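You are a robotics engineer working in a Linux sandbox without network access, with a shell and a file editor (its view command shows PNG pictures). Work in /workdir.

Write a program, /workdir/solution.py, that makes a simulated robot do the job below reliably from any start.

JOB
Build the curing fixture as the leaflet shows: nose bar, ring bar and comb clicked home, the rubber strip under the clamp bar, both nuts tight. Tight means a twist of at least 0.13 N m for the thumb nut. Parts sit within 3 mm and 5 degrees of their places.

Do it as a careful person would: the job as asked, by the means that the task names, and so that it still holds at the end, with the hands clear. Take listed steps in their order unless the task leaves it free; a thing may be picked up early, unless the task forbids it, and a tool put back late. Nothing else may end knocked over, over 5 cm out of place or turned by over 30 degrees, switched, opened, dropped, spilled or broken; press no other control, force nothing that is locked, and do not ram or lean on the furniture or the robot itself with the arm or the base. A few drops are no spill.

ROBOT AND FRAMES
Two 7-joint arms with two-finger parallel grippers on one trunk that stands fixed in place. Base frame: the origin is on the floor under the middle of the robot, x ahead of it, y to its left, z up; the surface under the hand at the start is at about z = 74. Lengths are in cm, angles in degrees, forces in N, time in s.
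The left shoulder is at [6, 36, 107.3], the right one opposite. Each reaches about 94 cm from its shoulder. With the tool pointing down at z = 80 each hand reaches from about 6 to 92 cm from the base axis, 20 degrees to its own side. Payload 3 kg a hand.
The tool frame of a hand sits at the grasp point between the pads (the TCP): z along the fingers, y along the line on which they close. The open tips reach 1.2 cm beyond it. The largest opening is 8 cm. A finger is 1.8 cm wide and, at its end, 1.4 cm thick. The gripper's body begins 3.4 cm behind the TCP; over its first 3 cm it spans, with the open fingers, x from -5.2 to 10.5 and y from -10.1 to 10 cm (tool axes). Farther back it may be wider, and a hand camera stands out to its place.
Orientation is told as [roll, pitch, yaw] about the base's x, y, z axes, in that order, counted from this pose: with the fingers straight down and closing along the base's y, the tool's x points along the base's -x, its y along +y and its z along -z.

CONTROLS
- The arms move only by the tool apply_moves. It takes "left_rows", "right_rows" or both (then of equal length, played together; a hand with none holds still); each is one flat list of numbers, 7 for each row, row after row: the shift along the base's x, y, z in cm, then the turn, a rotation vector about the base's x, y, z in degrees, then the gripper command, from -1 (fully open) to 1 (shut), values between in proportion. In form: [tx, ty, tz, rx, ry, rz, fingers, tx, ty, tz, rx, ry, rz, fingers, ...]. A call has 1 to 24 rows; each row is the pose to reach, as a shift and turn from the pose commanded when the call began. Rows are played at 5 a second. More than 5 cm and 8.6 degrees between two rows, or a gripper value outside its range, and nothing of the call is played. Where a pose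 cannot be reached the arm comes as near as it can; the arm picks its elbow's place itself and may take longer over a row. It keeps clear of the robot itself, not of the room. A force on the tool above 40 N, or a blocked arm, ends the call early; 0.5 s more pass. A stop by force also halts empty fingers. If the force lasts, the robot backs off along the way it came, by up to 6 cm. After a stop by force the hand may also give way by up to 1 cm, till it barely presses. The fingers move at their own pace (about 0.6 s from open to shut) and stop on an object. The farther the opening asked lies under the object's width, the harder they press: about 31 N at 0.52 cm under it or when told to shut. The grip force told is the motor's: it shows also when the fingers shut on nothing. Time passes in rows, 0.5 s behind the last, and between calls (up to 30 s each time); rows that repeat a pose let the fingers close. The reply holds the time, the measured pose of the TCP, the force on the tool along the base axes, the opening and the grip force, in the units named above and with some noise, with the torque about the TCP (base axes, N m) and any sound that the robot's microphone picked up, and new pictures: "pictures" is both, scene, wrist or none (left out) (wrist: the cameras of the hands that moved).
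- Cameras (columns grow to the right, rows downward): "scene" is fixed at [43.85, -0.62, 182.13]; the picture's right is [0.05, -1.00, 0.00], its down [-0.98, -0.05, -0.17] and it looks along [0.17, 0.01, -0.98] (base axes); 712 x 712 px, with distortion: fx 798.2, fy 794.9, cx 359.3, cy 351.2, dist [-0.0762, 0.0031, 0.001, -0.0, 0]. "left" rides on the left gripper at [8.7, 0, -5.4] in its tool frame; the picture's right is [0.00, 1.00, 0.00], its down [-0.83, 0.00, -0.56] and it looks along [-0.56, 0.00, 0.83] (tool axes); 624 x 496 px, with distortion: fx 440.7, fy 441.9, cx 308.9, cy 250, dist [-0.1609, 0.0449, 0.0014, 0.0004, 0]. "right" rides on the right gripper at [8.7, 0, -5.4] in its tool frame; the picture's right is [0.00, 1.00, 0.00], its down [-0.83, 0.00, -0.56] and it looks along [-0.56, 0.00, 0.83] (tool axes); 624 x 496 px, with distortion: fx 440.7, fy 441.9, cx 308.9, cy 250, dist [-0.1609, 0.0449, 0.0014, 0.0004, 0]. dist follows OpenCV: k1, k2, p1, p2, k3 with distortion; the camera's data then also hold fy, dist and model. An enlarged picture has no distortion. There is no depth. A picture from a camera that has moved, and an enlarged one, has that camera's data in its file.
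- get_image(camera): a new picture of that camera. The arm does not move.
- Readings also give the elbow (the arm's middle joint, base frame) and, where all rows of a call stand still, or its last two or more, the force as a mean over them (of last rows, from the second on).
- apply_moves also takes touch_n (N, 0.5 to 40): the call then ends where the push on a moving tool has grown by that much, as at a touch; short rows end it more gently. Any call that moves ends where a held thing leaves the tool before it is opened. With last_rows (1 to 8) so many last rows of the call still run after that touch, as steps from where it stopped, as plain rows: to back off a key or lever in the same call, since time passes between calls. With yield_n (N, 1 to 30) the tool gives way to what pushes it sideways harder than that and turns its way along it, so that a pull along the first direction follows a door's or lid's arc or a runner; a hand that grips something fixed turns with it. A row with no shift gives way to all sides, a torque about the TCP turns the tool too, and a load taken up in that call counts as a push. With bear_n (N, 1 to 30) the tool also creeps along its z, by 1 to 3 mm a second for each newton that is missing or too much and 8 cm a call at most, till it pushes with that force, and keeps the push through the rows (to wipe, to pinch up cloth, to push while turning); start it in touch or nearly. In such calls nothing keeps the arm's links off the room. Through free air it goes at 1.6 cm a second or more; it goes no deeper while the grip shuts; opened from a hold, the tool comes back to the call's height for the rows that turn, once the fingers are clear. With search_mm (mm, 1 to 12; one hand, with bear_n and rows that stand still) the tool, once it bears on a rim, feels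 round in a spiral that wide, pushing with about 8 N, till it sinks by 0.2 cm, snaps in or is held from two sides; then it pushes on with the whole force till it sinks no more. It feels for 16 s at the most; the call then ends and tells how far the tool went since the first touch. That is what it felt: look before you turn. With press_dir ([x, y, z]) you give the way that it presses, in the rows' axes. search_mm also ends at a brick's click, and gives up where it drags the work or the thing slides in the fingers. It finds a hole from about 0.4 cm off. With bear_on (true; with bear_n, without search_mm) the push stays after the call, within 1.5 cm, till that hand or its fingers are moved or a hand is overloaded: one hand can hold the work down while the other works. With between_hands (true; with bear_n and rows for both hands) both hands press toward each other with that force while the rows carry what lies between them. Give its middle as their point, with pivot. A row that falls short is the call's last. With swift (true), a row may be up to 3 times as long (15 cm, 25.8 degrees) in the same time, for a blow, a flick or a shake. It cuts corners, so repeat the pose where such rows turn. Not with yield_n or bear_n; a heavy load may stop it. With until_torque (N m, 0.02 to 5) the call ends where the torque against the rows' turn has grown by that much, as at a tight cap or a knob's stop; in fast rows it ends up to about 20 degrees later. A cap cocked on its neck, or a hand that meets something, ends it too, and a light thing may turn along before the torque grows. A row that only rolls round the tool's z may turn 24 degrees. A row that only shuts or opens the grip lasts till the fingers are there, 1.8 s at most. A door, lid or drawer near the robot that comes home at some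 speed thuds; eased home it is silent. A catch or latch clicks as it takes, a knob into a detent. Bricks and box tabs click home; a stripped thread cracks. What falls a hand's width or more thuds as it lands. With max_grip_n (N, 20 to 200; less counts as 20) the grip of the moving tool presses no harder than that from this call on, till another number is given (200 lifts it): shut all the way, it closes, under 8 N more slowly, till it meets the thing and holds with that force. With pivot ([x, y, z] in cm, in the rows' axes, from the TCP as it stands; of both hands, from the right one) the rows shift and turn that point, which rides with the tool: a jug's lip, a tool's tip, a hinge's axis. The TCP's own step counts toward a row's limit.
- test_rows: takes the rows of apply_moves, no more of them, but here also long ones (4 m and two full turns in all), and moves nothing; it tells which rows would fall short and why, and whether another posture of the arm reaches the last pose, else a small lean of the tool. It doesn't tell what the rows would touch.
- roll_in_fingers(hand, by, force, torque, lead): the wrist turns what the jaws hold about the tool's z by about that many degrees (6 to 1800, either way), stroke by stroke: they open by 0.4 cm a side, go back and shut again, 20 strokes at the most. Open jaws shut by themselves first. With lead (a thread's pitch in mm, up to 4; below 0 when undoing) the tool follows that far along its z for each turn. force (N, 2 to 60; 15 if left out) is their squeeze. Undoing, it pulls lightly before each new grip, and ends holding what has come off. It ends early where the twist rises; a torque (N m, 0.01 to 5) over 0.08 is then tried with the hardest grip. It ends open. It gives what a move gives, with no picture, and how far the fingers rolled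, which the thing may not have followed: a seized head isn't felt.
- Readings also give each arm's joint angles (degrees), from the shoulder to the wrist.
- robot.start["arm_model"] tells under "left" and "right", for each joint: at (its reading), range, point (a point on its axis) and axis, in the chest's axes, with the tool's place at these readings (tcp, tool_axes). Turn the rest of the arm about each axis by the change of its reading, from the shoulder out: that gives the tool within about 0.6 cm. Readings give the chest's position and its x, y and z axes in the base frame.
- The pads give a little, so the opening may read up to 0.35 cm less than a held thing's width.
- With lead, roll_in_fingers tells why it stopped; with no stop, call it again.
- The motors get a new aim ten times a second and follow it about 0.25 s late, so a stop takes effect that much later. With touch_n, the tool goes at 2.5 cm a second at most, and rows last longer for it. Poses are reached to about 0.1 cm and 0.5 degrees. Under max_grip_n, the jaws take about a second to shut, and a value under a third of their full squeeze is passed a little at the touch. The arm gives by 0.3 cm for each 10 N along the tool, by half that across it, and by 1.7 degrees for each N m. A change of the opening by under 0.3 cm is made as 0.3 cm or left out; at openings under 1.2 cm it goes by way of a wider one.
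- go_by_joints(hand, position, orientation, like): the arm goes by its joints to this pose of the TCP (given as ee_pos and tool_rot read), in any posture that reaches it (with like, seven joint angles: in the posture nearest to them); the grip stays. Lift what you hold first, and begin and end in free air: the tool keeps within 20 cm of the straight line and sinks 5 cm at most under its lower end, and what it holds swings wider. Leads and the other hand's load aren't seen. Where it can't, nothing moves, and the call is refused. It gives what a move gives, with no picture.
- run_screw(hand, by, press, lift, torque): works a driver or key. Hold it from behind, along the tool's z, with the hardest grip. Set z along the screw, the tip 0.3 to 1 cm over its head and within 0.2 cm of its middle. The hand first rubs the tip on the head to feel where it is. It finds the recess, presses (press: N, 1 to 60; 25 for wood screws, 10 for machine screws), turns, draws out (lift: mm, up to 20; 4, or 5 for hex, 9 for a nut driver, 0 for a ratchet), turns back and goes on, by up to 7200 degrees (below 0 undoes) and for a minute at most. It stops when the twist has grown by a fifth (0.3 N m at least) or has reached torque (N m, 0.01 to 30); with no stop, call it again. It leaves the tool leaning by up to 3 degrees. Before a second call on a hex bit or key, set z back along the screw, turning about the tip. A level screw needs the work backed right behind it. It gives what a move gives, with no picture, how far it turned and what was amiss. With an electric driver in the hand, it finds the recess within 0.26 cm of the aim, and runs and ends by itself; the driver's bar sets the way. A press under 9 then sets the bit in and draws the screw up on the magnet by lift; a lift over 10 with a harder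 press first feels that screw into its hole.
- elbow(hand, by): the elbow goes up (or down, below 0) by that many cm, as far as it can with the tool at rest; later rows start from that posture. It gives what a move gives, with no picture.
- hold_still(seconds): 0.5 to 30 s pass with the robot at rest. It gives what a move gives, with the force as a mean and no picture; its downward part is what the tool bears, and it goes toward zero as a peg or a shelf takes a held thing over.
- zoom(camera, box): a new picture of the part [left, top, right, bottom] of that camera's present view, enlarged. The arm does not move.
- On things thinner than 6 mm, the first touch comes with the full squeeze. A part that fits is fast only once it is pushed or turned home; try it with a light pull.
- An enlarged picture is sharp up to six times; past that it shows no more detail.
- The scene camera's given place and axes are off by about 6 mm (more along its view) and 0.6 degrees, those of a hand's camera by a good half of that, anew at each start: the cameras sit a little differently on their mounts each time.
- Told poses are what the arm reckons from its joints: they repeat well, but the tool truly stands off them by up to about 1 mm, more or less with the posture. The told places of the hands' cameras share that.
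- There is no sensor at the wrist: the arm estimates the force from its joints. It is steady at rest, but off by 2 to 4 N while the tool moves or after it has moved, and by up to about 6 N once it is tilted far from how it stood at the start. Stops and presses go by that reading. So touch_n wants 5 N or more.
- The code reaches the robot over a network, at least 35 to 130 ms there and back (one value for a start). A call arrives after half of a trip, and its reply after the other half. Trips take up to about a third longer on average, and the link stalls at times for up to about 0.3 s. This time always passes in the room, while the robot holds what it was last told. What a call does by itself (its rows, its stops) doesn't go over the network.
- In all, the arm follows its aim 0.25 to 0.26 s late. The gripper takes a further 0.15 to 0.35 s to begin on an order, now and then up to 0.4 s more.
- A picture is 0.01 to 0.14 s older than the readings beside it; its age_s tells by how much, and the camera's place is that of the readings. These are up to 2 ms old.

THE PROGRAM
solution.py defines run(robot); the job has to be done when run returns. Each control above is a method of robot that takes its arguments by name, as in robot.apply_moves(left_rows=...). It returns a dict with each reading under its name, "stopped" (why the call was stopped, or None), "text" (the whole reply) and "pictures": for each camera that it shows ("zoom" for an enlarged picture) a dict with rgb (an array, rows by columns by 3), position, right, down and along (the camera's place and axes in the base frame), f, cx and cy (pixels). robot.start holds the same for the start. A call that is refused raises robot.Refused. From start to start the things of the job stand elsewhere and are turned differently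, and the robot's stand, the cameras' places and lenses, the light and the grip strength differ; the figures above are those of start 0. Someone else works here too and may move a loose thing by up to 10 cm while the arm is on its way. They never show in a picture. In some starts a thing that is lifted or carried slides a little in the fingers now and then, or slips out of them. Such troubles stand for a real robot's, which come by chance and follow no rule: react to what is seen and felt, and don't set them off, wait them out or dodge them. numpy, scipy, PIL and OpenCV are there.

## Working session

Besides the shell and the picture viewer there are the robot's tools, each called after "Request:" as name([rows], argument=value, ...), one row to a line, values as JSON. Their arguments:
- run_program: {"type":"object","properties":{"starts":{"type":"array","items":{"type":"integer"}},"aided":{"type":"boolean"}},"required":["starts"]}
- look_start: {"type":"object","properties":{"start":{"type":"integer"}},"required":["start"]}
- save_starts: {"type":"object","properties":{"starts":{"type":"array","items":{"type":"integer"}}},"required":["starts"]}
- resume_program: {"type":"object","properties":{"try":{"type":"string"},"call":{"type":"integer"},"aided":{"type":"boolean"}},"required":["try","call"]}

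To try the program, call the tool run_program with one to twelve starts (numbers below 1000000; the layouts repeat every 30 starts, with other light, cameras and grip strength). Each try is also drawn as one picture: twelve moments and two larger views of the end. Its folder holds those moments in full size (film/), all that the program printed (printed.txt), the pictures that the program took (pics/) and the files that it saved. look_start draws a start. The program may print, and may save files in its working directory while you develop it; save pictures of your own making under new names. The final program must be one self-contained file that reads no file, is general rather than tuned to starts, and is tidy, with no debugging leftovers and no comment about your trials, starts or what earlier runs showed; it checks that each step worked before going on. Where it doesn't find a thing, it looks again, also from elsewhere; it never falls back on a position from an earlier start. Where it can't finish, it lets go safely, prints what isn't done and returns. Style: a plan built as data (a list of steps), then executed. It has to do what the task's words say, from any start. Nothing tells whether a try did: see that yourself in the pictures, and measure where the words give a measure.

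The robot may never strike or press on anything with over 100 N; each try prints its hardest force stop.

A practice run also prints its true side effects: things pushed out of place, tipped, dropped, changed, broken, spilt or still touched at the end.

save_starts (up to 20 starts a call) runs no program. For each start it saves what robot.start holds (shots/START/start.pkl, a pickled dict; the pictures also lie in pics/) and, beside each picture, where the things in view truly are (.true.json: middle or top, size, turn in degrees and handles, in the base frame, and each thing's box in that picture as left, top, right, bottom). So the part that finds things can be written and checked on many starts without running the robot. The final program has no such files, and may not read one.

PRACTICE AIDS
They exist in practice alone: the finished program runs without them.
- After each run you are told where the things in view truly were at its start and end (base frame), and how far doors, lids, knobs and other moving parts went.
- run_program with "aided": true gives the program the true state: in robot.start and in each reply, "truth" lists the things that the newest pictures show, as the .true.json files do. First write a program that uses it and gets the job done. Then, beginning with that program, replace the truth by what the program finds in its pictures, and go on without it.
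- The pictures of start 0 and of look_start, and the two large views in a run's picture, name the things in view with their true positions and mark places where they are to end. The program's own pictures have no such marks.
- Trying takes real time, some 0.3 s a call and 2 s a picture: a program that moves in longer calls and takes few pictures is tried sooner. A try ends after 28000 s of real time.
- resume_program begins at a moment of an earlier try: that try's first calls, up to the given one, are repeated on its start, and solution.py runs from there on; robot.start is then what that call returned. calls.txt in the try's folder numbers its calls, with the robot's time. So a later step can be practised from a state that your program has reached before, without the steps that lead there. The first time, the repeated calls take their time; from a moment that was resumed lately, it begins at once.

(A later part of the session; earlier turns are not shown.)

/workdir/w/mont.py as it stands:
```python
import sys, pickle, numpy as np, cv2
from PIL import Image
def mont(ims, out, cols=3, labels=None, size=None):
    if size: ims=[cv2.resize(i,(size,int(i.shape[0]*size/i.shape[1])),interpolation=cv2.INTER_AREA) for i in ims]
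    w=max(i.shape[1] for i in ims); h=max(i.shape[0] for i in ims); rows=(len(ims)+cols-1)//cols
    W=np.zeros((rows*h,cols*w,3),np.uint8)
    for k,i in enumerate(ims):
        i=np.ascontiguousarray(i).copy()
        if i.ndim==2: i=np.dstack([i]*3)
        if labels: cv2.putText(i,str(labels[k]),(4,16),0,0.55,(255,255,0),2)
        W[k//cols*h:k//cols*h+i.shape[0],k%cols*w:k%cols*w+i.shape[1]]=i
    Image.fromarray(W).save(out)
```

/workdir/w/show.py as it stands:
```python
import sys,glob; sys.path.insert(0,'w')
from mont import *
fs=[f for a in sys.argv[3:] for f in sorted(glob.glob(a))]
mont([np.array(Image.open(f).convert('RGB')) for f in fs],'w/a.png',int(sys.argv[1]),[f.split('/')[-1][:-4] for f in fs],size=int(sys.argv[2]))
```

```bash
cd /workdir; R=$(ls -d runs/* | tail -1); grep -v "STATE\|chest\|^right_" $R/printed.txt | cut -c1-360; tail -1 $R/calls.txt; python3 w/show.py 4 480 "$R/o0*.jpg" "$R/film/0[3-5]*"
```

```text
90 every row is in reach
-90 every row is in reach
-150 every row is in reach
time: 106.4
left_ee_pos: [47.03, -7.92, 91.25]
left_tool_rot: [-90.1, -0.1, 0.0]
left_force: [3.7, 2.5, 0.5]
left_wrist_torque: [0.0, 0.4, -0.06]
left_width: 2.99
left_grasp_force: 0.1
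left_joint angles: [39.9, 27.6, -8.6, 129.9, 121.5, 81.2, -68.7]
left_elbow: [23.59, 22.89, 131.5]
left joints allow a turn about the tool's z of: [140.0, -190.0]
seen by B [-0.262 -0.003  0.058  0.003 -0.01  -0.033]
t=111.6 ee_pos: [46.95, -15.99, 91.3] | tool_rot: [-90.0, -0.1, 0.1] | force: [1.3, 4.0, 0.6] | wrist_torque: [-0.02, 0.34, 0.18] | width: 2.99 | grasp_force: 0.0
t=113.2 ee_pos: [46.94, -15.98, 91.26] | tool_rot: [-89.9, 0.4, 0.1] | force: [2.9, 4.6, -0.8] | mean force: [2.59, 4.23, -0.37] | wrist_torque: [-0.27, 0.39, -0.01] | width: 1.05 | grasp_force: 36.0
t=113.2 ee_pos: [46.97, -19.97, 92.04] | tool_rot: [0.2, -0.1, 90.0] | force: [0.0, 0.7, 0.3] | mean force: [-0.01, 1.04, 0.29] | wrist_torque: [-0.09, 0.01, 0.05] | width: 1.7 | grasp_force: 35.6
t=114.8 ee_pos: [46.97, -19.97, 92.04] | tool_rot: [0.2, 0.0, 90.0] | force: [0.1, 0.9, -0.1] | mean force: [0.04, 0.96, 0.03] | wrist_torque: [-0.19, 0.03, -0.01] | width: 4.01 | grasp_force: 0.0
end -90
time: 118.0
left_ee_pos: [46.94, -15.97, 91.3]
left_tool_rot: [152.3, 89.8, -117.5]
left_force: [3.5, 3.2, -0.7]
left_wrist_torque: [-0.08, 0.35, -0.04]
left_width: 1.05
left_grasp_force: 35.9
left_joint angles: [35.0, 32.4, 5.0, 120.0, 125.4, 71.1, 20.7]
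left_elbow: [25.11, 21.7, 129.61]
left joints allow a turn about the tool's z of: [260.0, -100.0]
seen by A [ 0.173 -0.064  0.043  0.381 -0.656  0.138]
t=123.0 ee_pos: [46.88, -20.04, 92.53] | tool_rot: [0.0, 0.0, 90.0] | force: [2.3, 3.0, -0.4] | mean force: [1.37, 2.55, -0.49] | wrist_torque: [-0.58, -0.13, -0.12] | width: 1.02 | grasp_force: 35.7
t=124.5 ee_pos: [46.94, -15.96, 91.24] | tool_rot: [157.2, 89.8, -112.7] | force: [4.3, 5.5, -0.2] | mean force: [3.65, 5.75, -0.28] | wrist_torque: [-0.02, 0.29, -0.13] | width: 2.96 | grasp_force: 0.0
held regrasped [-0.056 -0.021 -0.001  0.023 -0.101 -0.118] (np.float64(1.0), 115)
[ -0.05    0.044   1.171   1.436  -0.197 179.944]
held hover [ 0.055  0.047  0.008 -0.059 -0.068 -0.292] (np.float64(0.6991150442477876), 113)
plate [0.115 0.165 0.037 0.029 0.011 0.072] (np.float64(1.0), 282)
touch 0.3 t=137.6 ee_pos: [50.16, -1.91, 79.1] | tool_rot: [0.1, -0.2, 9.7] | force: [-0.6, 2.3, 1.6] | wrist_torque: [-0.34, 0.07, 0.09] | width: 1.02 | grasp_force: 36.1 | stopped in row 7 (right hand): the force on the tool changed by as much as was asked; the commanded pose now lies on the row's line, as far along as the tool got
t=139.2 ee_pos: [50.16, -1.9, 79.1] | tool_rot: [-0.4, 0.0, 9.7] | force: [-0.8, 2.7, 1.1] | mean force: [-0.75, 2.63, 1.27] | wrist_torque: [-0.41, -0.02, 0.1] | width: 1.53 | grasp_force: 0.0
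plate [-0.035  0.031  0.024  0.029  0.023  0.077]
comb [ 0.004  0.006  0.071 -0.006  0.42   0.012] (np.float64(0.7466666666666667), 225)
comb 0.3 0.28 [0.3, 1.6, 1.1] None None
comb 0.15 0.2 [-0.2, 1.2, 2.5] None None
comb 0.0 0.2 [-1.2, 0.6, 5.4] None None
comb -0.15 0.19 [-2.7, -0.7, 10.0] None None
comb -0.3 0.18 [-3.6, -1.4, 12.7] None None
comb -0.45 0.18 [-4.5, -2.1, 15.0] None None
comb -0.6 0.17 [-5.9, -3.4, 19.5] None None
comb -0.75 0.16 [-5.7, -1.9, 21.0] None None
comb -0.9 0.08 [-6.8, -3.0, 24.3] snap None
comb -1.05 0.08 [-8.1, -5.4, 27.3] None None
plate [-0.021 -0.043  0.018  0.028  0.01  -0.063]
comb [ 0.007 -0.01  -0.091  0.002  0.644  0.005] (np.float64(0.726457399103139), 223)
ring bar 0.3 0.26 [0.2, 1.7, 0.8] None None
ring bar 0.15 0.22 [0.2, 1.7, 2.5] None None
ring bar 0.0 0.22 [-1.0, 0.8, 5.9] None None
ring bar -0.15 0.21 [-2.5, -0.4, 10.5] None None
ring bar -0.3 0.2 [-3.3, -1.1, 12.9] None None
ring bar -0.45 0.2 [-4.1, -1.6, 15.4] None None
ring bar -0.6 0.19 [-5.6, -2.7, 19.8] None None
ring bar -0.75 0.19 [-6.5, -3.5, 22.5] None None
ring bar -0.9 0.18 [-7.9, -4.6, 26.8] None None
ring bar -1.05 0.09 [-9.6, -5.3, 28.2] snap None
plate [-0.022 -0.022  0.011  0.043  0.007  0.055]
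ring bar [ 0.    -0.005  0.057 -0.014  0.018  0.03 ] (np.float64(0.9295774647887324), 213)
nose bar 0.1 t=168.3 ee_pos: [51.27, -8.0, 78.9] | tool_rot: [-0.2, -0.1, 9.7] | force: [-9.2, -3.2, 27.7] | mean force: [-8.03, -2.46, 24.18] | wrist_torque: [-0.42, 0.23, 0.19] | width: 0.0 | grasp_force: 26.5 | heard: snap
plate [ 0.008  0.004  0.019  0.031 -0.03   0.146]
nose bar [ 0.008 -0.009  0.07   0.008  0.454 -0.023] (np.float64(0.8507462686567164), 201)
138 170.1 s get_image
```

View /workdir/w/a.png

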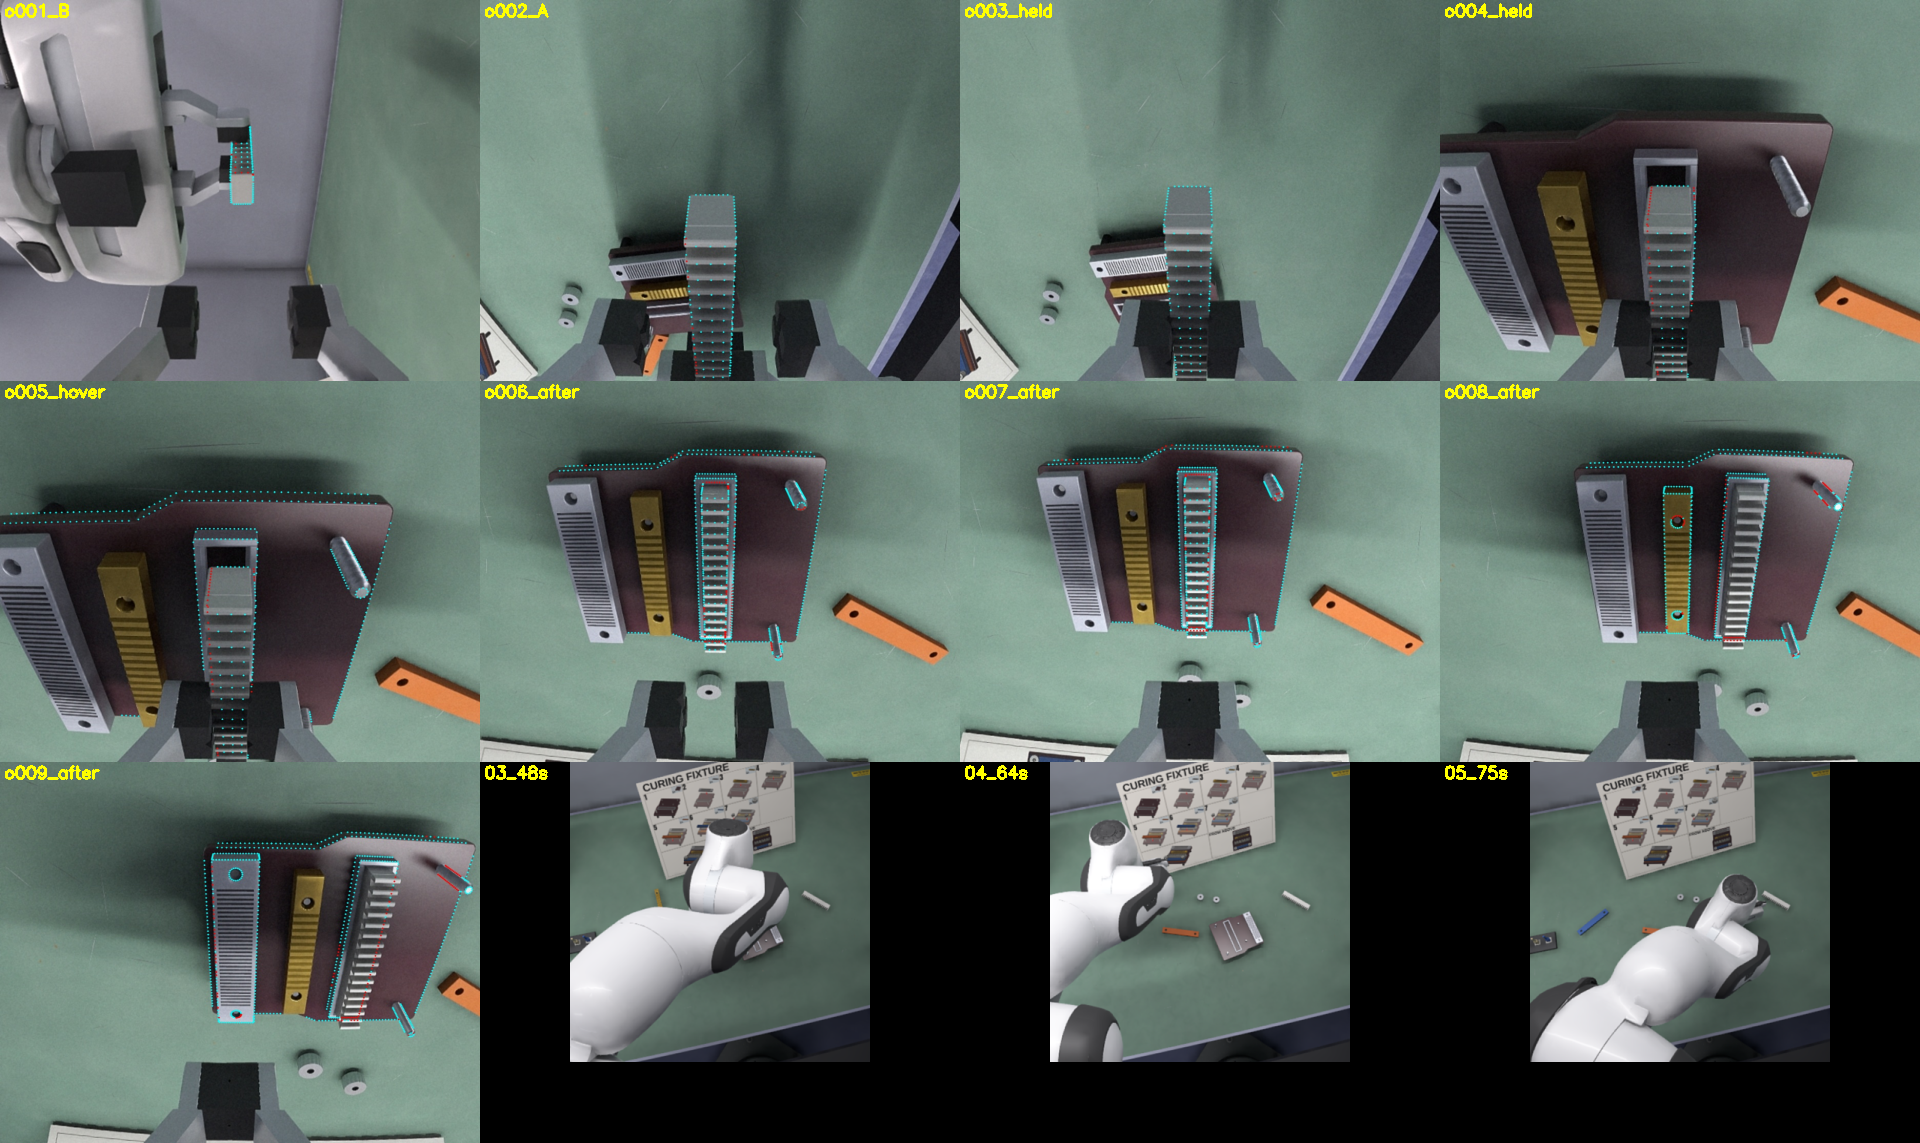

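```bash
cd /workdir; ls; ls src w runs; cat src/a_geom.py src/b_shapes.py
```

```text
pics
runs
shots
solution.py
src
start0
w
runs:
003_start1
004_start1
005_start2
006_start1
007_start1
008_start1
009_start1

src:
a_geom.py
b_shapes.py
c_vision.py
d_arms.py

w:
a.png
b.png
ba0.py
dbg.py
exp1.py
exp2.py
exp3.py
exp_common.py
geo1.py
geo2.py
geo2b.py
lib0.py
m0.png
m12.png
m18.png
m6.png
mont.py
shape0.py
show.py
state.py
t.py
import itertools
import re
from dataclasses import dataclass, field

import cv2
import numpy as np
from scipy import ndimage
from scipy.spatial.transform import Rotation

# ---------------------------------------------------------------- poses (4 x 4, cm, degrees)


def shift(x=0.0, y=0.0, z=0.0):
    pose = np.eye(4)
    pose[:3, 3] = x, y, z
    return pose


def turn(x=0.0, y=0.0, z=0.0):
    """The pose that turns by this rotation vector."""
    pose = np.eye(4)
    pose[:3, :3] = cv2.Rodrigues(np.radians([x, y, z]).astype(float))[0]
    return pose


def nudge(six):
    """The pose made of a shift (first three numbers) and a rotation vector (last three)."""
    return shift(*six[:3]) @ turn(*six[3:])


def inverse(pose):
    back = np.eye(4)
    back[:3, :3] = pose[:3, :3].T
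    back[:3, 3] = -pose[:3, :3].T @ pose[:3, 3]
    return back


def carry(pose, points):
    return np.asarray(points, float) @ pose[:3, :3].T + pose[:3, 3]


def rotation_vector(pose):
    return Rotation.from_matrix(pose[:3, :3]).as_rotvec(degrees=True)


def difference(a, b):
    """Distance and angle between two poses."""
    return np.linalg.norm(a[:3, 3] - b[:3, 3]), np.linalg.norm(rotation_vector(inverse(a) @ b))


def heading(pose):
    """Direction of the pose's x axis seen from above."""
    return np.degrees(np.arctan2(pose[1, 0], pose[0, 0]))


def unit(vectors):
    vectors = np.asarray(vectors, float)
    return vectors / np.maximum(np.linalg.norm(vectors, axis=-1, keepdims=True), 1e-9)


def wrap(angle, period=360.0):
    return (angle + period / 2) % period - period / 2


DOWN = turn(y=180)      # the tool with its fingers straight down and closing along y
# ---------------------------------------------------------------- the kit, as the leaflet draws it

BENCH = 74.0            # height of the bench top
PLATE_HEIGHT = 2.7      # of the plate's face over the bench
STUD_HEIGHT = 2.44      # over the plate's face


class Shape:
    """Edge points to look for in pictures, and boxes that hide what lies behind them."""

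    def __init__(self):
        self.points, self.tangents = np.zeros((0, 3)), np.zeros((0, 3))
        self.radii = np.zeros(0)        # not 0 on a rod, whose edge lies this far to the side
        self.solids = []

    def add(self, points, tangents, radius=0.0):
        self.points = np.vstack([self.points, points])
        self.tangents = np.vstack([self.tangents, unit(np.broadcast_to(tangents, np.shape(points)))])
        self.radii = np.r_[self.radii, np.full(len(points), radius)]

    def line(self, a, b, radius=0.0, step=0.2):
        a, b = np.array(a, float), np.array(b, float)
        count = max(1, round(np.linalg.norm(b - a) / step))
        self.add(a + np.outer((np.arange(count) + 0.5) / count, b - a), b - a, radius)

    def rectangle(self, half_x, low_y, high_y, z):
        for x in (-half_x, half_x):
            self.line((x, low_y, z), (x, high_y, z), step=0.12)
        for y in (low_y, high_y):
            self.line((-half_x, y, z), (half_x, y, z))

    def circle(self, x, y, z, radius, count):
        angle = np.linspace(0, 2 * np.pi, count, endpoint=False)
        c, s = np.cos(angle), np.sin(angle)
        self.add(np.c_[x + radius * c, y + radius * s, np.full(count, z)], np.c_[-s, c, np.zeros(count)])

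    def rod(self, x, y, low, high, radius):
        for side in (-radius, radius):
            self.line((x, y, low), (x, y, high), side, step=0.12)

    def solid(self, low, high):
        self.solids.append((shift(*np.add(low, high) / 2), np.subtract(high, low) / 2))

    def placed_solids(self, pose, grow=0.0):
        return [(pose @ place, half + grow) for place, half in self.solids]


def plate_shape():
    """Origin in the middle of the face; x along the bars, y toward the nose bar's pins."""
    shape = Shape()
    for z in (0, -0.7):
        shape.line((-5.0, -6.19, z), (5.0, -6.19, z))
        shape.line((-4.4, 6.19, z), (4.4, 6.19, z))
        for s in (-1, 1):
            shape.line((5.49 * s, -5.7, z), (5.49 * s, -0.1, z))
            shape.line((5.49 * s, 0, z), (4.89 * s, 1.2, z))
            shape.line((4.89 * s, 1.3, z), (4.89 * s, 5.7, z))
    for s in (-1, 1):
        for x, y in ((4.0, 4.8), (2.7, 1.6)):
            shape.rod(s * x, y, 0.08, 0.5, 0.25)
            shape.circle(s * x, y, 0.73, 0.155, 10)
        shape.rod(4.2 * s, -4.7, 0.1, STUD_HEIGHT - 0.3, 0.255)
        shape.circle(4.2 * s, -4.7, STUD_HEIGHT, 0.15, 10)
        shape.solid((4.2 * s - 0.15, -4.85, 0), (4.2 * s + 0.15, -4.55, STUD_HEIGHT))
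    for z in (0, 0.62):
        shape.rectangle(4.63, -2.28, -0.52, z)
    shape.solid((-5.49, -6.19, -0.7), (5.49, 0, 0))
    shape.solid((-4.89, -6.19, -0.7), (4.89, 6.19, 0))
    shape.solid((-4.63, -2.28, -0.1), (4.63, -0.52, 0.62))
    return shape


def bar_shape(size, hole_x, hole_radius):
    half = np.array(size) / 2 - 0.01
    shape = Shape()
    for z in (-half[2], half[2]):
        shape.rectangle(half[0], -half[1], half[1], z)
        for s in (-1, 1):
            shape.circle(s * hole_x, 0, z, hole_radius, 20)
    for sx, sy in itertools.product((-1, 1), repeat=2):
        shape.line(half * (sx, sy, -1), half * (sx, sy, 1), step=0.15)
    shape.solid(-half, half)
    return shape


def comb_shape():
    """Teeth along +z."""
    shape = Shape()
    for s in (-1, 1):
        shape.line((-4.2, 0.52 * s, -0.87), (4.2, 0.52 * s, -0.87))
        shape.line((4.27 * s, -0.45, -0.87), (4.27 * s, 0.45, -0.87), step=0.12)
        for x in (-4.3, 4.3):
            shape.line((x, 0.54 * s, -0.8), (x, 0.54 * s, 0.4), step=0.12)
    for x in np.arange(-8, 9) * 0.526:
        shape.line((x, -0.45, 0.89), (x, 0.45, 0.89), 0.0, step=0.3)
        for sx, sy in itertools.product((-1, 1), repeat=2):
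            shape.line((x + 0.1 * sx, 0.54 * sy, 0.45), (x + 0.1 * sx, 0.54 * sy, 0.8))
    shape.solid((-4.3, -0.54, -0.87), (4.3, 0.54, 0.87))
    return shape


def nut_shape():
    shape = Shape()
    for z in (-0.7, 0.7):
        shape.circle(0, 0, z, 0.277, 24)
    shape.circle(0, 0, 0.7, 0.92, 48)
    shape.rod(0, 0, -0.5, 0.5, 0.94)
    shape.solid((-0.64, -0.64, -0.7), (0.64, 0.64, 0.7))
    return shape


@dataclass(eq=False)
class Kind:
    """A kind of part: origin in its middle, x along it, z up when it is built in."""
    name: str
    size: tuple
    shape: Shape


NOSE_BAR = Kind("nose bar", (9.3, 2.0, 0.9), bar_shape((9.3, 2.0, 0.9), 4.0, 0.28))
RING_BAR = Kind("ring bar", (8.04, 1.22, 0.9), bar_shape((8.04, 1.22, 0.9), 2.7, 0.295))
COMB = Kind("comb", (8.6, 1.1, 1.8), comb_shape())
STRIP = Kind("rubber strip", (10.4, 1.62, 0.8), bar_shape((10.4, 1.62, 0.8), 4.2, 0.29))
CLAMP_BAR = Kind("clamp bar", (10.4, 1.6, 0.8), bar_shape((10.4, 1.6, 0.8), 4.2, 0.3))
NUT = Kind("thumb nut", (1.88, 1.88, 1.4), nut_shape())
PLATE = Kind("plate", (11.0, 12.4, 2.7), plate_shape())
```

```bash
cd /workdir; cat src/c_vision.py src/d_arms.py
```

```text
# ---------------------------------------------------------------- pictures and edge fitting


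class View:
    """A picture with its camera; `mount` corrects the told place of the camera."""

    def __init__(self, picture, mount=np.eye(4)):
        self.rgb = np.asarray(picture["rgb"])
        self.told = shift(*picture["position"])
        axes = np.array([picture["right"], picture["down"], picture["along"]], float).T
        self.told[:3, :3] = Rotation.from_matrix(axes).as_matrix()
        self.pose = self.told @ mount
        self.focal = np.array([picture["f"], picture.get("fy", picture["f"])], float)
        self.centre = np.array([picture["cx"], picture["cy"]], float)
        self.dist = np.array(picture.get("dist", np.zeros(5)), float)
        self.size = np.array(self.rgb.shape[1::-1])
        self._smooth = {}

    def pixels(self, local):
        """Pixels of points given in the camera's frame."""
        depth = np.maximum(local[..., 2], 1e-3)
        x, y = local[..., 0] / depth, local[..., 1] / depth
        if self.dist.any():
            k1, k2, p1, p2, k3 = self.dist
            r2 = np.minimum(x * x + y * y, 1.5)
            gain = 1 + r2 * (k1 + r2 * (k2 + r2 * k3))
            x, y = (x * gain + 2 * p1 * x * y + p2 * (r2 + 2 * x * x),
                    y * gain + p1 * (r2 + 2 * y * y) + 2 * p2 * x * y)
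        return np.stack([x, y], -1) * self.focal + self.centre

    def project(self, points):
        return self.pixels(carry(inverse(self.pose), points))

    def inside(self, pixels, margin=0):
        return np.all((pixels >= margin) & (pixels <= self.size - 1 - margin), axis=-1)

    def smooth(self, blur):
        """Log brightness and two colour ratios: a shadow changes little but the first."""
        blur = round(max(blur, 0.8) * 4) / 4
        if blur not in self._smooth:
            r, g, b = np.moveaxis(np.log(cv2.GaussianBlur(self.rgb.astype(np.float32), (0, 0), blur) + 30), -1, 0)
            self._smooth[blur] = np.dstack([(r + g + b) / 3, 2.5 * (r - g), 1.2 * (b - (r + g) / 2)])
        return self._smooth[blur]


def sample(image, pixels):
    flat = pixels.reshape(-1, 2).astype(np.float32)
    count = len(flat)
    flat = np.vstack([flat, np.zeros((-count % 1024, 2), np.float32)]).reshape(-1, 1024, 2)
    values = cv2.remap(image, flat, None, cv2.INTER_LINEAR, borderMode=cv2.BORDER_REPLICATE)
    return values.reshape(-1, *image.shape[2:])[:count].reshape(*pixels.shape[:-1], *image.shape[2:])


def hidden(eye, points, solids):
    """Which points the solids, each (pose, half size), hide from the eye."""
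    result = np.zeros(len(points), bool)
    for pose, half in solids:
        back = inverse(pose)
        start = carry(back, eye)
        way = carry(back, points) - start
        way[np.abs(way) < 1e-9] = 1e-9
        a, b = (-half - start) / way, (half - start) / way
        near, far = np.minimum(a, b).max(1), np.maximum(a, b).min(1)
        result |= (near < far) & (near < 1) & (far > 0)
    return result


def visible_edges(view, shape, pose, blockers=()):
    """Edge points that the view should show: (points, tangents, index), in the shape's frame."""
    eye = carry(inverse(pose), view.pose[:3, 3])
    points = shape.points + shape.radii[:, None] * unit(np.cross(shape.tangents, eye - shape.points))
    keep = view.inside(view.project(carry(pose, points)), 4) & (carry(inverse(view.pose) @ pose, points)[:, 2] > 1)
    keep &= np.abs(np.sum(unit(points - eye) * shape.tangents, 1)) < 0.96
    keep &= ~hidden(eye, points, shape.placed_solids(np.eye(4), -0.03))
    keep &= ~hidden(view.pose[:3, 3], carry(pose, points), blockers)
    return points[keep], shape.tangents[keep], np.flatnonzero(keep)


def edge_normals(view, local, local_tangents):
    pixels = view.pixels(local)
    along = unit(view.pixels(local + 0.01 * local_tangents) - pixels)
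    return pixels, np.stack([-along[..., 1], along[..., 0]], -1)


@dataclass
class Matches:
    """Edge points of a shape and the picture's edges that were found beside them."""
    view: View
    points: np.ndarray
    index: np.ndarray
    normals: np.ndarray
    targets: np.ndarray
    found: np.ndarray
    scale: np.ndarray       # pixels a cm

    def misses(self, pose, camera=None):
        """How far, in cm, each point lies from its edge."""
        local = carry(inverse(self.view.pose if camera is None else camera) @ pose, self.points)
        return (np.sum(self.view.pixels(local) * self.normals, 1) - self.targets) / self.scale


def match_edges(view, shape, pose, reach, blockers=()):
    """Looks across each visible edge point, up to `reach` cm, for the picture's edge."""
    points, tangents, index = visible_edges(view, shape, pose, blockers)
    if not len(points):
        return None
    to_camera = inverse(view.pose) @ pose
    local = carry(to_camera, points)
    pixels, normals = edge_normals(view, local, tangents @ to_camera[:3, :3].T)
    scale = view.focal[0] / local[:, 2]
    blur = max(1.0, 0.015 * np.median(scale))
    span = np.maximum(reach * scale, 2.0)
    steps = np.arange(-np.ceil(span.max()) - 2, np.ceil(span.max()) + 3)
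    along = normals[:, ::-1] * [1, -1]
    lines = pixels[:, None] + steps[:, None] * normals[:, None]
    profile = sum(sample(view.smooth(blur), lines + k * blur * along[:, None]) for k in (-2, -1, 0, 1, 2)) / 5
    slope = np.linalg.norm(profile[:, 2:] - profile[:, :-2], axis=2) * blur
    left, mid, right = slope[:, :-2], slope[:, 1:-1], slope[:, 2:]
    offset = steps[2:-2] + 0.5 * (left - right) / np.minimum(left - 2 * mid + right, -1e-9)
    peak = (mid >= left) & (mid > right) & (mid > 0.045) & (np.abs(steps[2:-2]) <= span[:, None])
    worth = np.where(peak, np.sqrt(mid) * np.exp(-np.minimum((offset / span[:, None]) ** 2, 9)), 0)
    best = worth.argmax(1)
    rows = np.arange(len(points))
    found = worth[rows, best] > 0
    targets = np.sum(pixels * normals, 1) + np.where(found, offset[rows, best], 0)
    return Matches(view, points, index, normals, targets, found, scale)


def adjust(match, misses, spread, start=None, reaches=(0.25, 0.15, 0.08, 0.05)):
    """Robust least squares over parameters whose prior spread is given (0 keeps one fixed).

    match(x, reach) gives a list of Matches; misses(x, matches) their misses in cm.
    """
    spread = np.asarray(spread, float)
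    free = np.flatnonzero(spread)
    x = np.zeros(len(spread)) if start is None else np.array(start, float)
    for reach in reaches:
        matches = match(x, reach)
        found = np.concatenate([m.found for m in matches] + [np.zeros(0, bool)])
        if found.sum() < 8:
            break
        for _ in range(4):
            miss = misses(x, matches)
            slopes = np.stack([(misses(x + 1e-3 * np.eye(len(x))[i], matches) - miss) / 1e-3 for i in free], 1)
            weight = found / (1 + (miss / (0.3 * reach)) ** 2) ** 2 / 0.04 ** 2
            normal = slopes.T @ (slopes * weight[:, None]) + np.diag(spread[free] ** -2.0)
            x[free] -= np.linalg.solve(normal, slopes.T @ (weight * miss) + x[free] / spread[free] ** 2)
    return x


def fit_pose(views, shape, pose, spread, blockers=(), reaches=(0.25, 0.15, 0.08, 0.05)):
    """Moves the shape, about its own axes, onto the edges in the views."""
    def match(x, reach):
        return [m for v in views if (m := match_edges(v, shape, pose @ nudge(x), reach, blockers))]

    def misses(x, matches):
        moved = pose @ nudge(x)
        return np.concatenate([m.misses(moved) for m in matches])

    return pose @ nudge(adjust(match, misses, spread, reaches=reaches))


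def support(views, shape, pose, blockers=(), within=0.045):
    """The share of the visible edge points that lie on an edge of the pictures, and their number."""
    hits = [m.found & (np.abs(m.misses(pose)) < np.maximum(within, 1 / m.scale))
            for v in views if (m := match_edges(v, shape, pose, within, blockers))]
    hits = np.concatenate(hits + [np.zeros(0, bool)])
    return (hits.mean() if len(hits) else 0.0), len(hits)


def search_pose(view, shape, pose, nudges, grain, blockers=()):
    """Of the nudged poses, the one whose edges meet the most contrast within about `grain` cm."""
    points, tangents, _ = visible_edges(view, shape, pose, blockers)
    if len(points) < 8:
        return pose
    every = max(1, len(points) // 160)
    points, tangents = points[::every], tangents[::every]
    to_camera = inverse(view.pose) @ pose
    blur = max(1.0, 0.6 * grain * view.focal[0] / np.median(carry(to_camera, points)[:, 2]))
    image = view.smooth(blur)
    nudges = np.asarray(nudges, float)
    scores = []
    for batch in np.array_split(nudges, 1 + len(nudges) // 1000):
        axes = to_camera[:3, :3] @ Rotation.from_rotvec(batch[:, 3:], degrees=True).as_matrix()
        local = points @ axes.transpose(0, 2, 1) + carry(to_camera, batch[:, :3])[:, None]
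        pixels, normals = edge_normals(view, local, tangents @ axes.transpose(0, 2, 1))
        step = np.linalg.norm(sample(image, pixels + blur * normals) - sample(image, pixels - blur * normals), axis=2)
        scores.append(np.mean(step / (step + 0.2) * view.inside(pixels), 1))
    return pose @ nudge(nudges[np.concatenate(scores).argmax()])


def grid(x=(0, 1), y=(0, 1), z=(0, 1), roll=(0, 1), pitch=(0, 1), yaw=(0, 1)):
    """All nudges within each (range, step)."""
    axes = [np.arange(-round(span / step), round(span / step) + 1) * step for span, step in (x, y, z, roll, pitch, yaw)]
    return np.array(list(itertools.product(*axes)))
# ---------------------------------------------------------------- the arms

HANDS = ("left", "right")
TIPS = 1.2              # the finger tips reach this far beyond the TCP
CAMERA = shift(8.7, 0, -5.4) @ np.array([[0, -0.8266, -0.5629, 0], [1, 0, 0, 0], [0, -0.5629, 0.8266, 0], [0, 0, 0, 1]])


def other(hand):
    return "left" if hand == "right" else "right"


def between(a, b, step, angle):
    """Poses from a (left out) to b, no farther apart than `step` cm and `angle` degrees."""
    distance, swing = difference(a, b)
    count = max(1, int(np.ceil(max(distance / step, swing / angle))))
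    vector = rotation_vector(inverse(a) @ b)
    return [shift(*(b - a)[:3, 3] * k / count) @ a @ turn(*vector * k / count) for k in range(1, count + 1)]


def finger_solids(tool, opening):
    solids = []
    for s in (-1, 1):
        solids.append((tool @ shift(0, s * (opening / 2 + 0.68), 0.3), np.array([0.95, 0.72, 0.95])))
        solids.append((tool @ shift(0, s * (opening / 2 + 1.4), -2.0), np.array([1.15, 1.15, 1.4])))
    return solids


class Arms:
    """The robot's controls, in terms of poses."""

    def __init__(self, robot):
        self.robot = robot
        self.reading = robot.start
        self.aim = {hand: self.pose(hand) for hand in HANDS}
        self.asked = {hand: 8.0 for hand in HANDS}          # opening of the fingers
        self.mount = {hand: np.eye(4) for hand in HANDS}    # correction of the told camera place

    def pose(self, hand):
        pose = shift(*self.reading[f"{hand}_ee_pos"])
        pose[:3, :3] = Rotation.from_euler("xyz", self.reading[f"{hand}_tool_rot"], degrees=True).as_matrix()
        return pose @ DOWN

    def opening(self, hand):
        return self.reading[f"{hand}_width"]

    def call(self, control, **arguments):
        reply = getattr(self.robot, control)(**arguments)
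        if "left_ee_pos" in reply:
            self.reading = reply
        return reply

    def rows(self, hand, poses):
        start = self.aim[hand]
        fingers = float(np.clip(1 - self.asked[hand] / 4, -1, 1))
        return [float(v) for pose in poses
                for v in (*(pose - start)[:3, 3], *rotation_vector(pose @ inverse(start)), fingers)]

    def play(self, hand, poses, **options):
        """One call; afterwards the aim is where the arm was sent, or where it stopped."""
        reply = self.call("apply_moves", **{f"{hand}_rows": self.rows(hand, poses)}, **options)
        distance, angle = difference(poses[-1], self.pose(hand))
        astray = reply["stopped"] or "bear_n" in options or distance > 0.25 or angle > 1.0
        self.aim[hand] = self.pose(hand) if astray else poses[-1]
        return reply

    def move(self, hand, *targets, step=3.5, **options):
        """Straight from target to target; gives the last reply."""
        poses = [self.aim[hand]]
        for target in targets:
            poses += between(poses[-1], target, step, 7.0)
        for first in range(1, len(poses), 24):
            reply = self.play(hand, poses[first:first + 24], **options)
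            if reply["stopped"]:
                break
        return reply

    def settle(self, hand, target):
        """Goes to the target and takes out what the arm's friction leaves over."""
        self.move(hand, target, step=1.0)
        for _ in range(3):
            distance, angle = difference(self.pose(hand), target)
            if distance < 0.05 and angle < 0.35:
                break
            self.aim[hand] = self.pose(hand)
            self.move(hand, target)

    def set_fingers(self, hand, opening, **options):
        self.asked[hand] = opening
        return self.play(hand, [self.aim[hand]] * 3, **options)

    def look(self, hand, points=None):
        """A picture from the hand's camera, enlarged round the points if there are any."""
        if points is None:
            picture = self.call("get_image", camera=hand)["pictures"][hand]
        else:
            whole = View(self.robot.start["pictures"][hand])
            whole.pose = self.pose(hand) @ CAMERA @ self.mount[hand]
            pixels = np.clip(whole.project(points), 0, whole.size)
            middle = (pixels.min(0) + pixels.max(0)) / 2
            half = np.maximum(np.ptp(pixels, axis=0) / 2, 45)
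            box = np.clip([middle - half, middle + half], 0, whole.size).ravel()
            picture = self.call("zoom", camera=hand, box=[int(v) for v in box])["pictures"]["zoom"]
        return View(picture, self.mount[hand])
```

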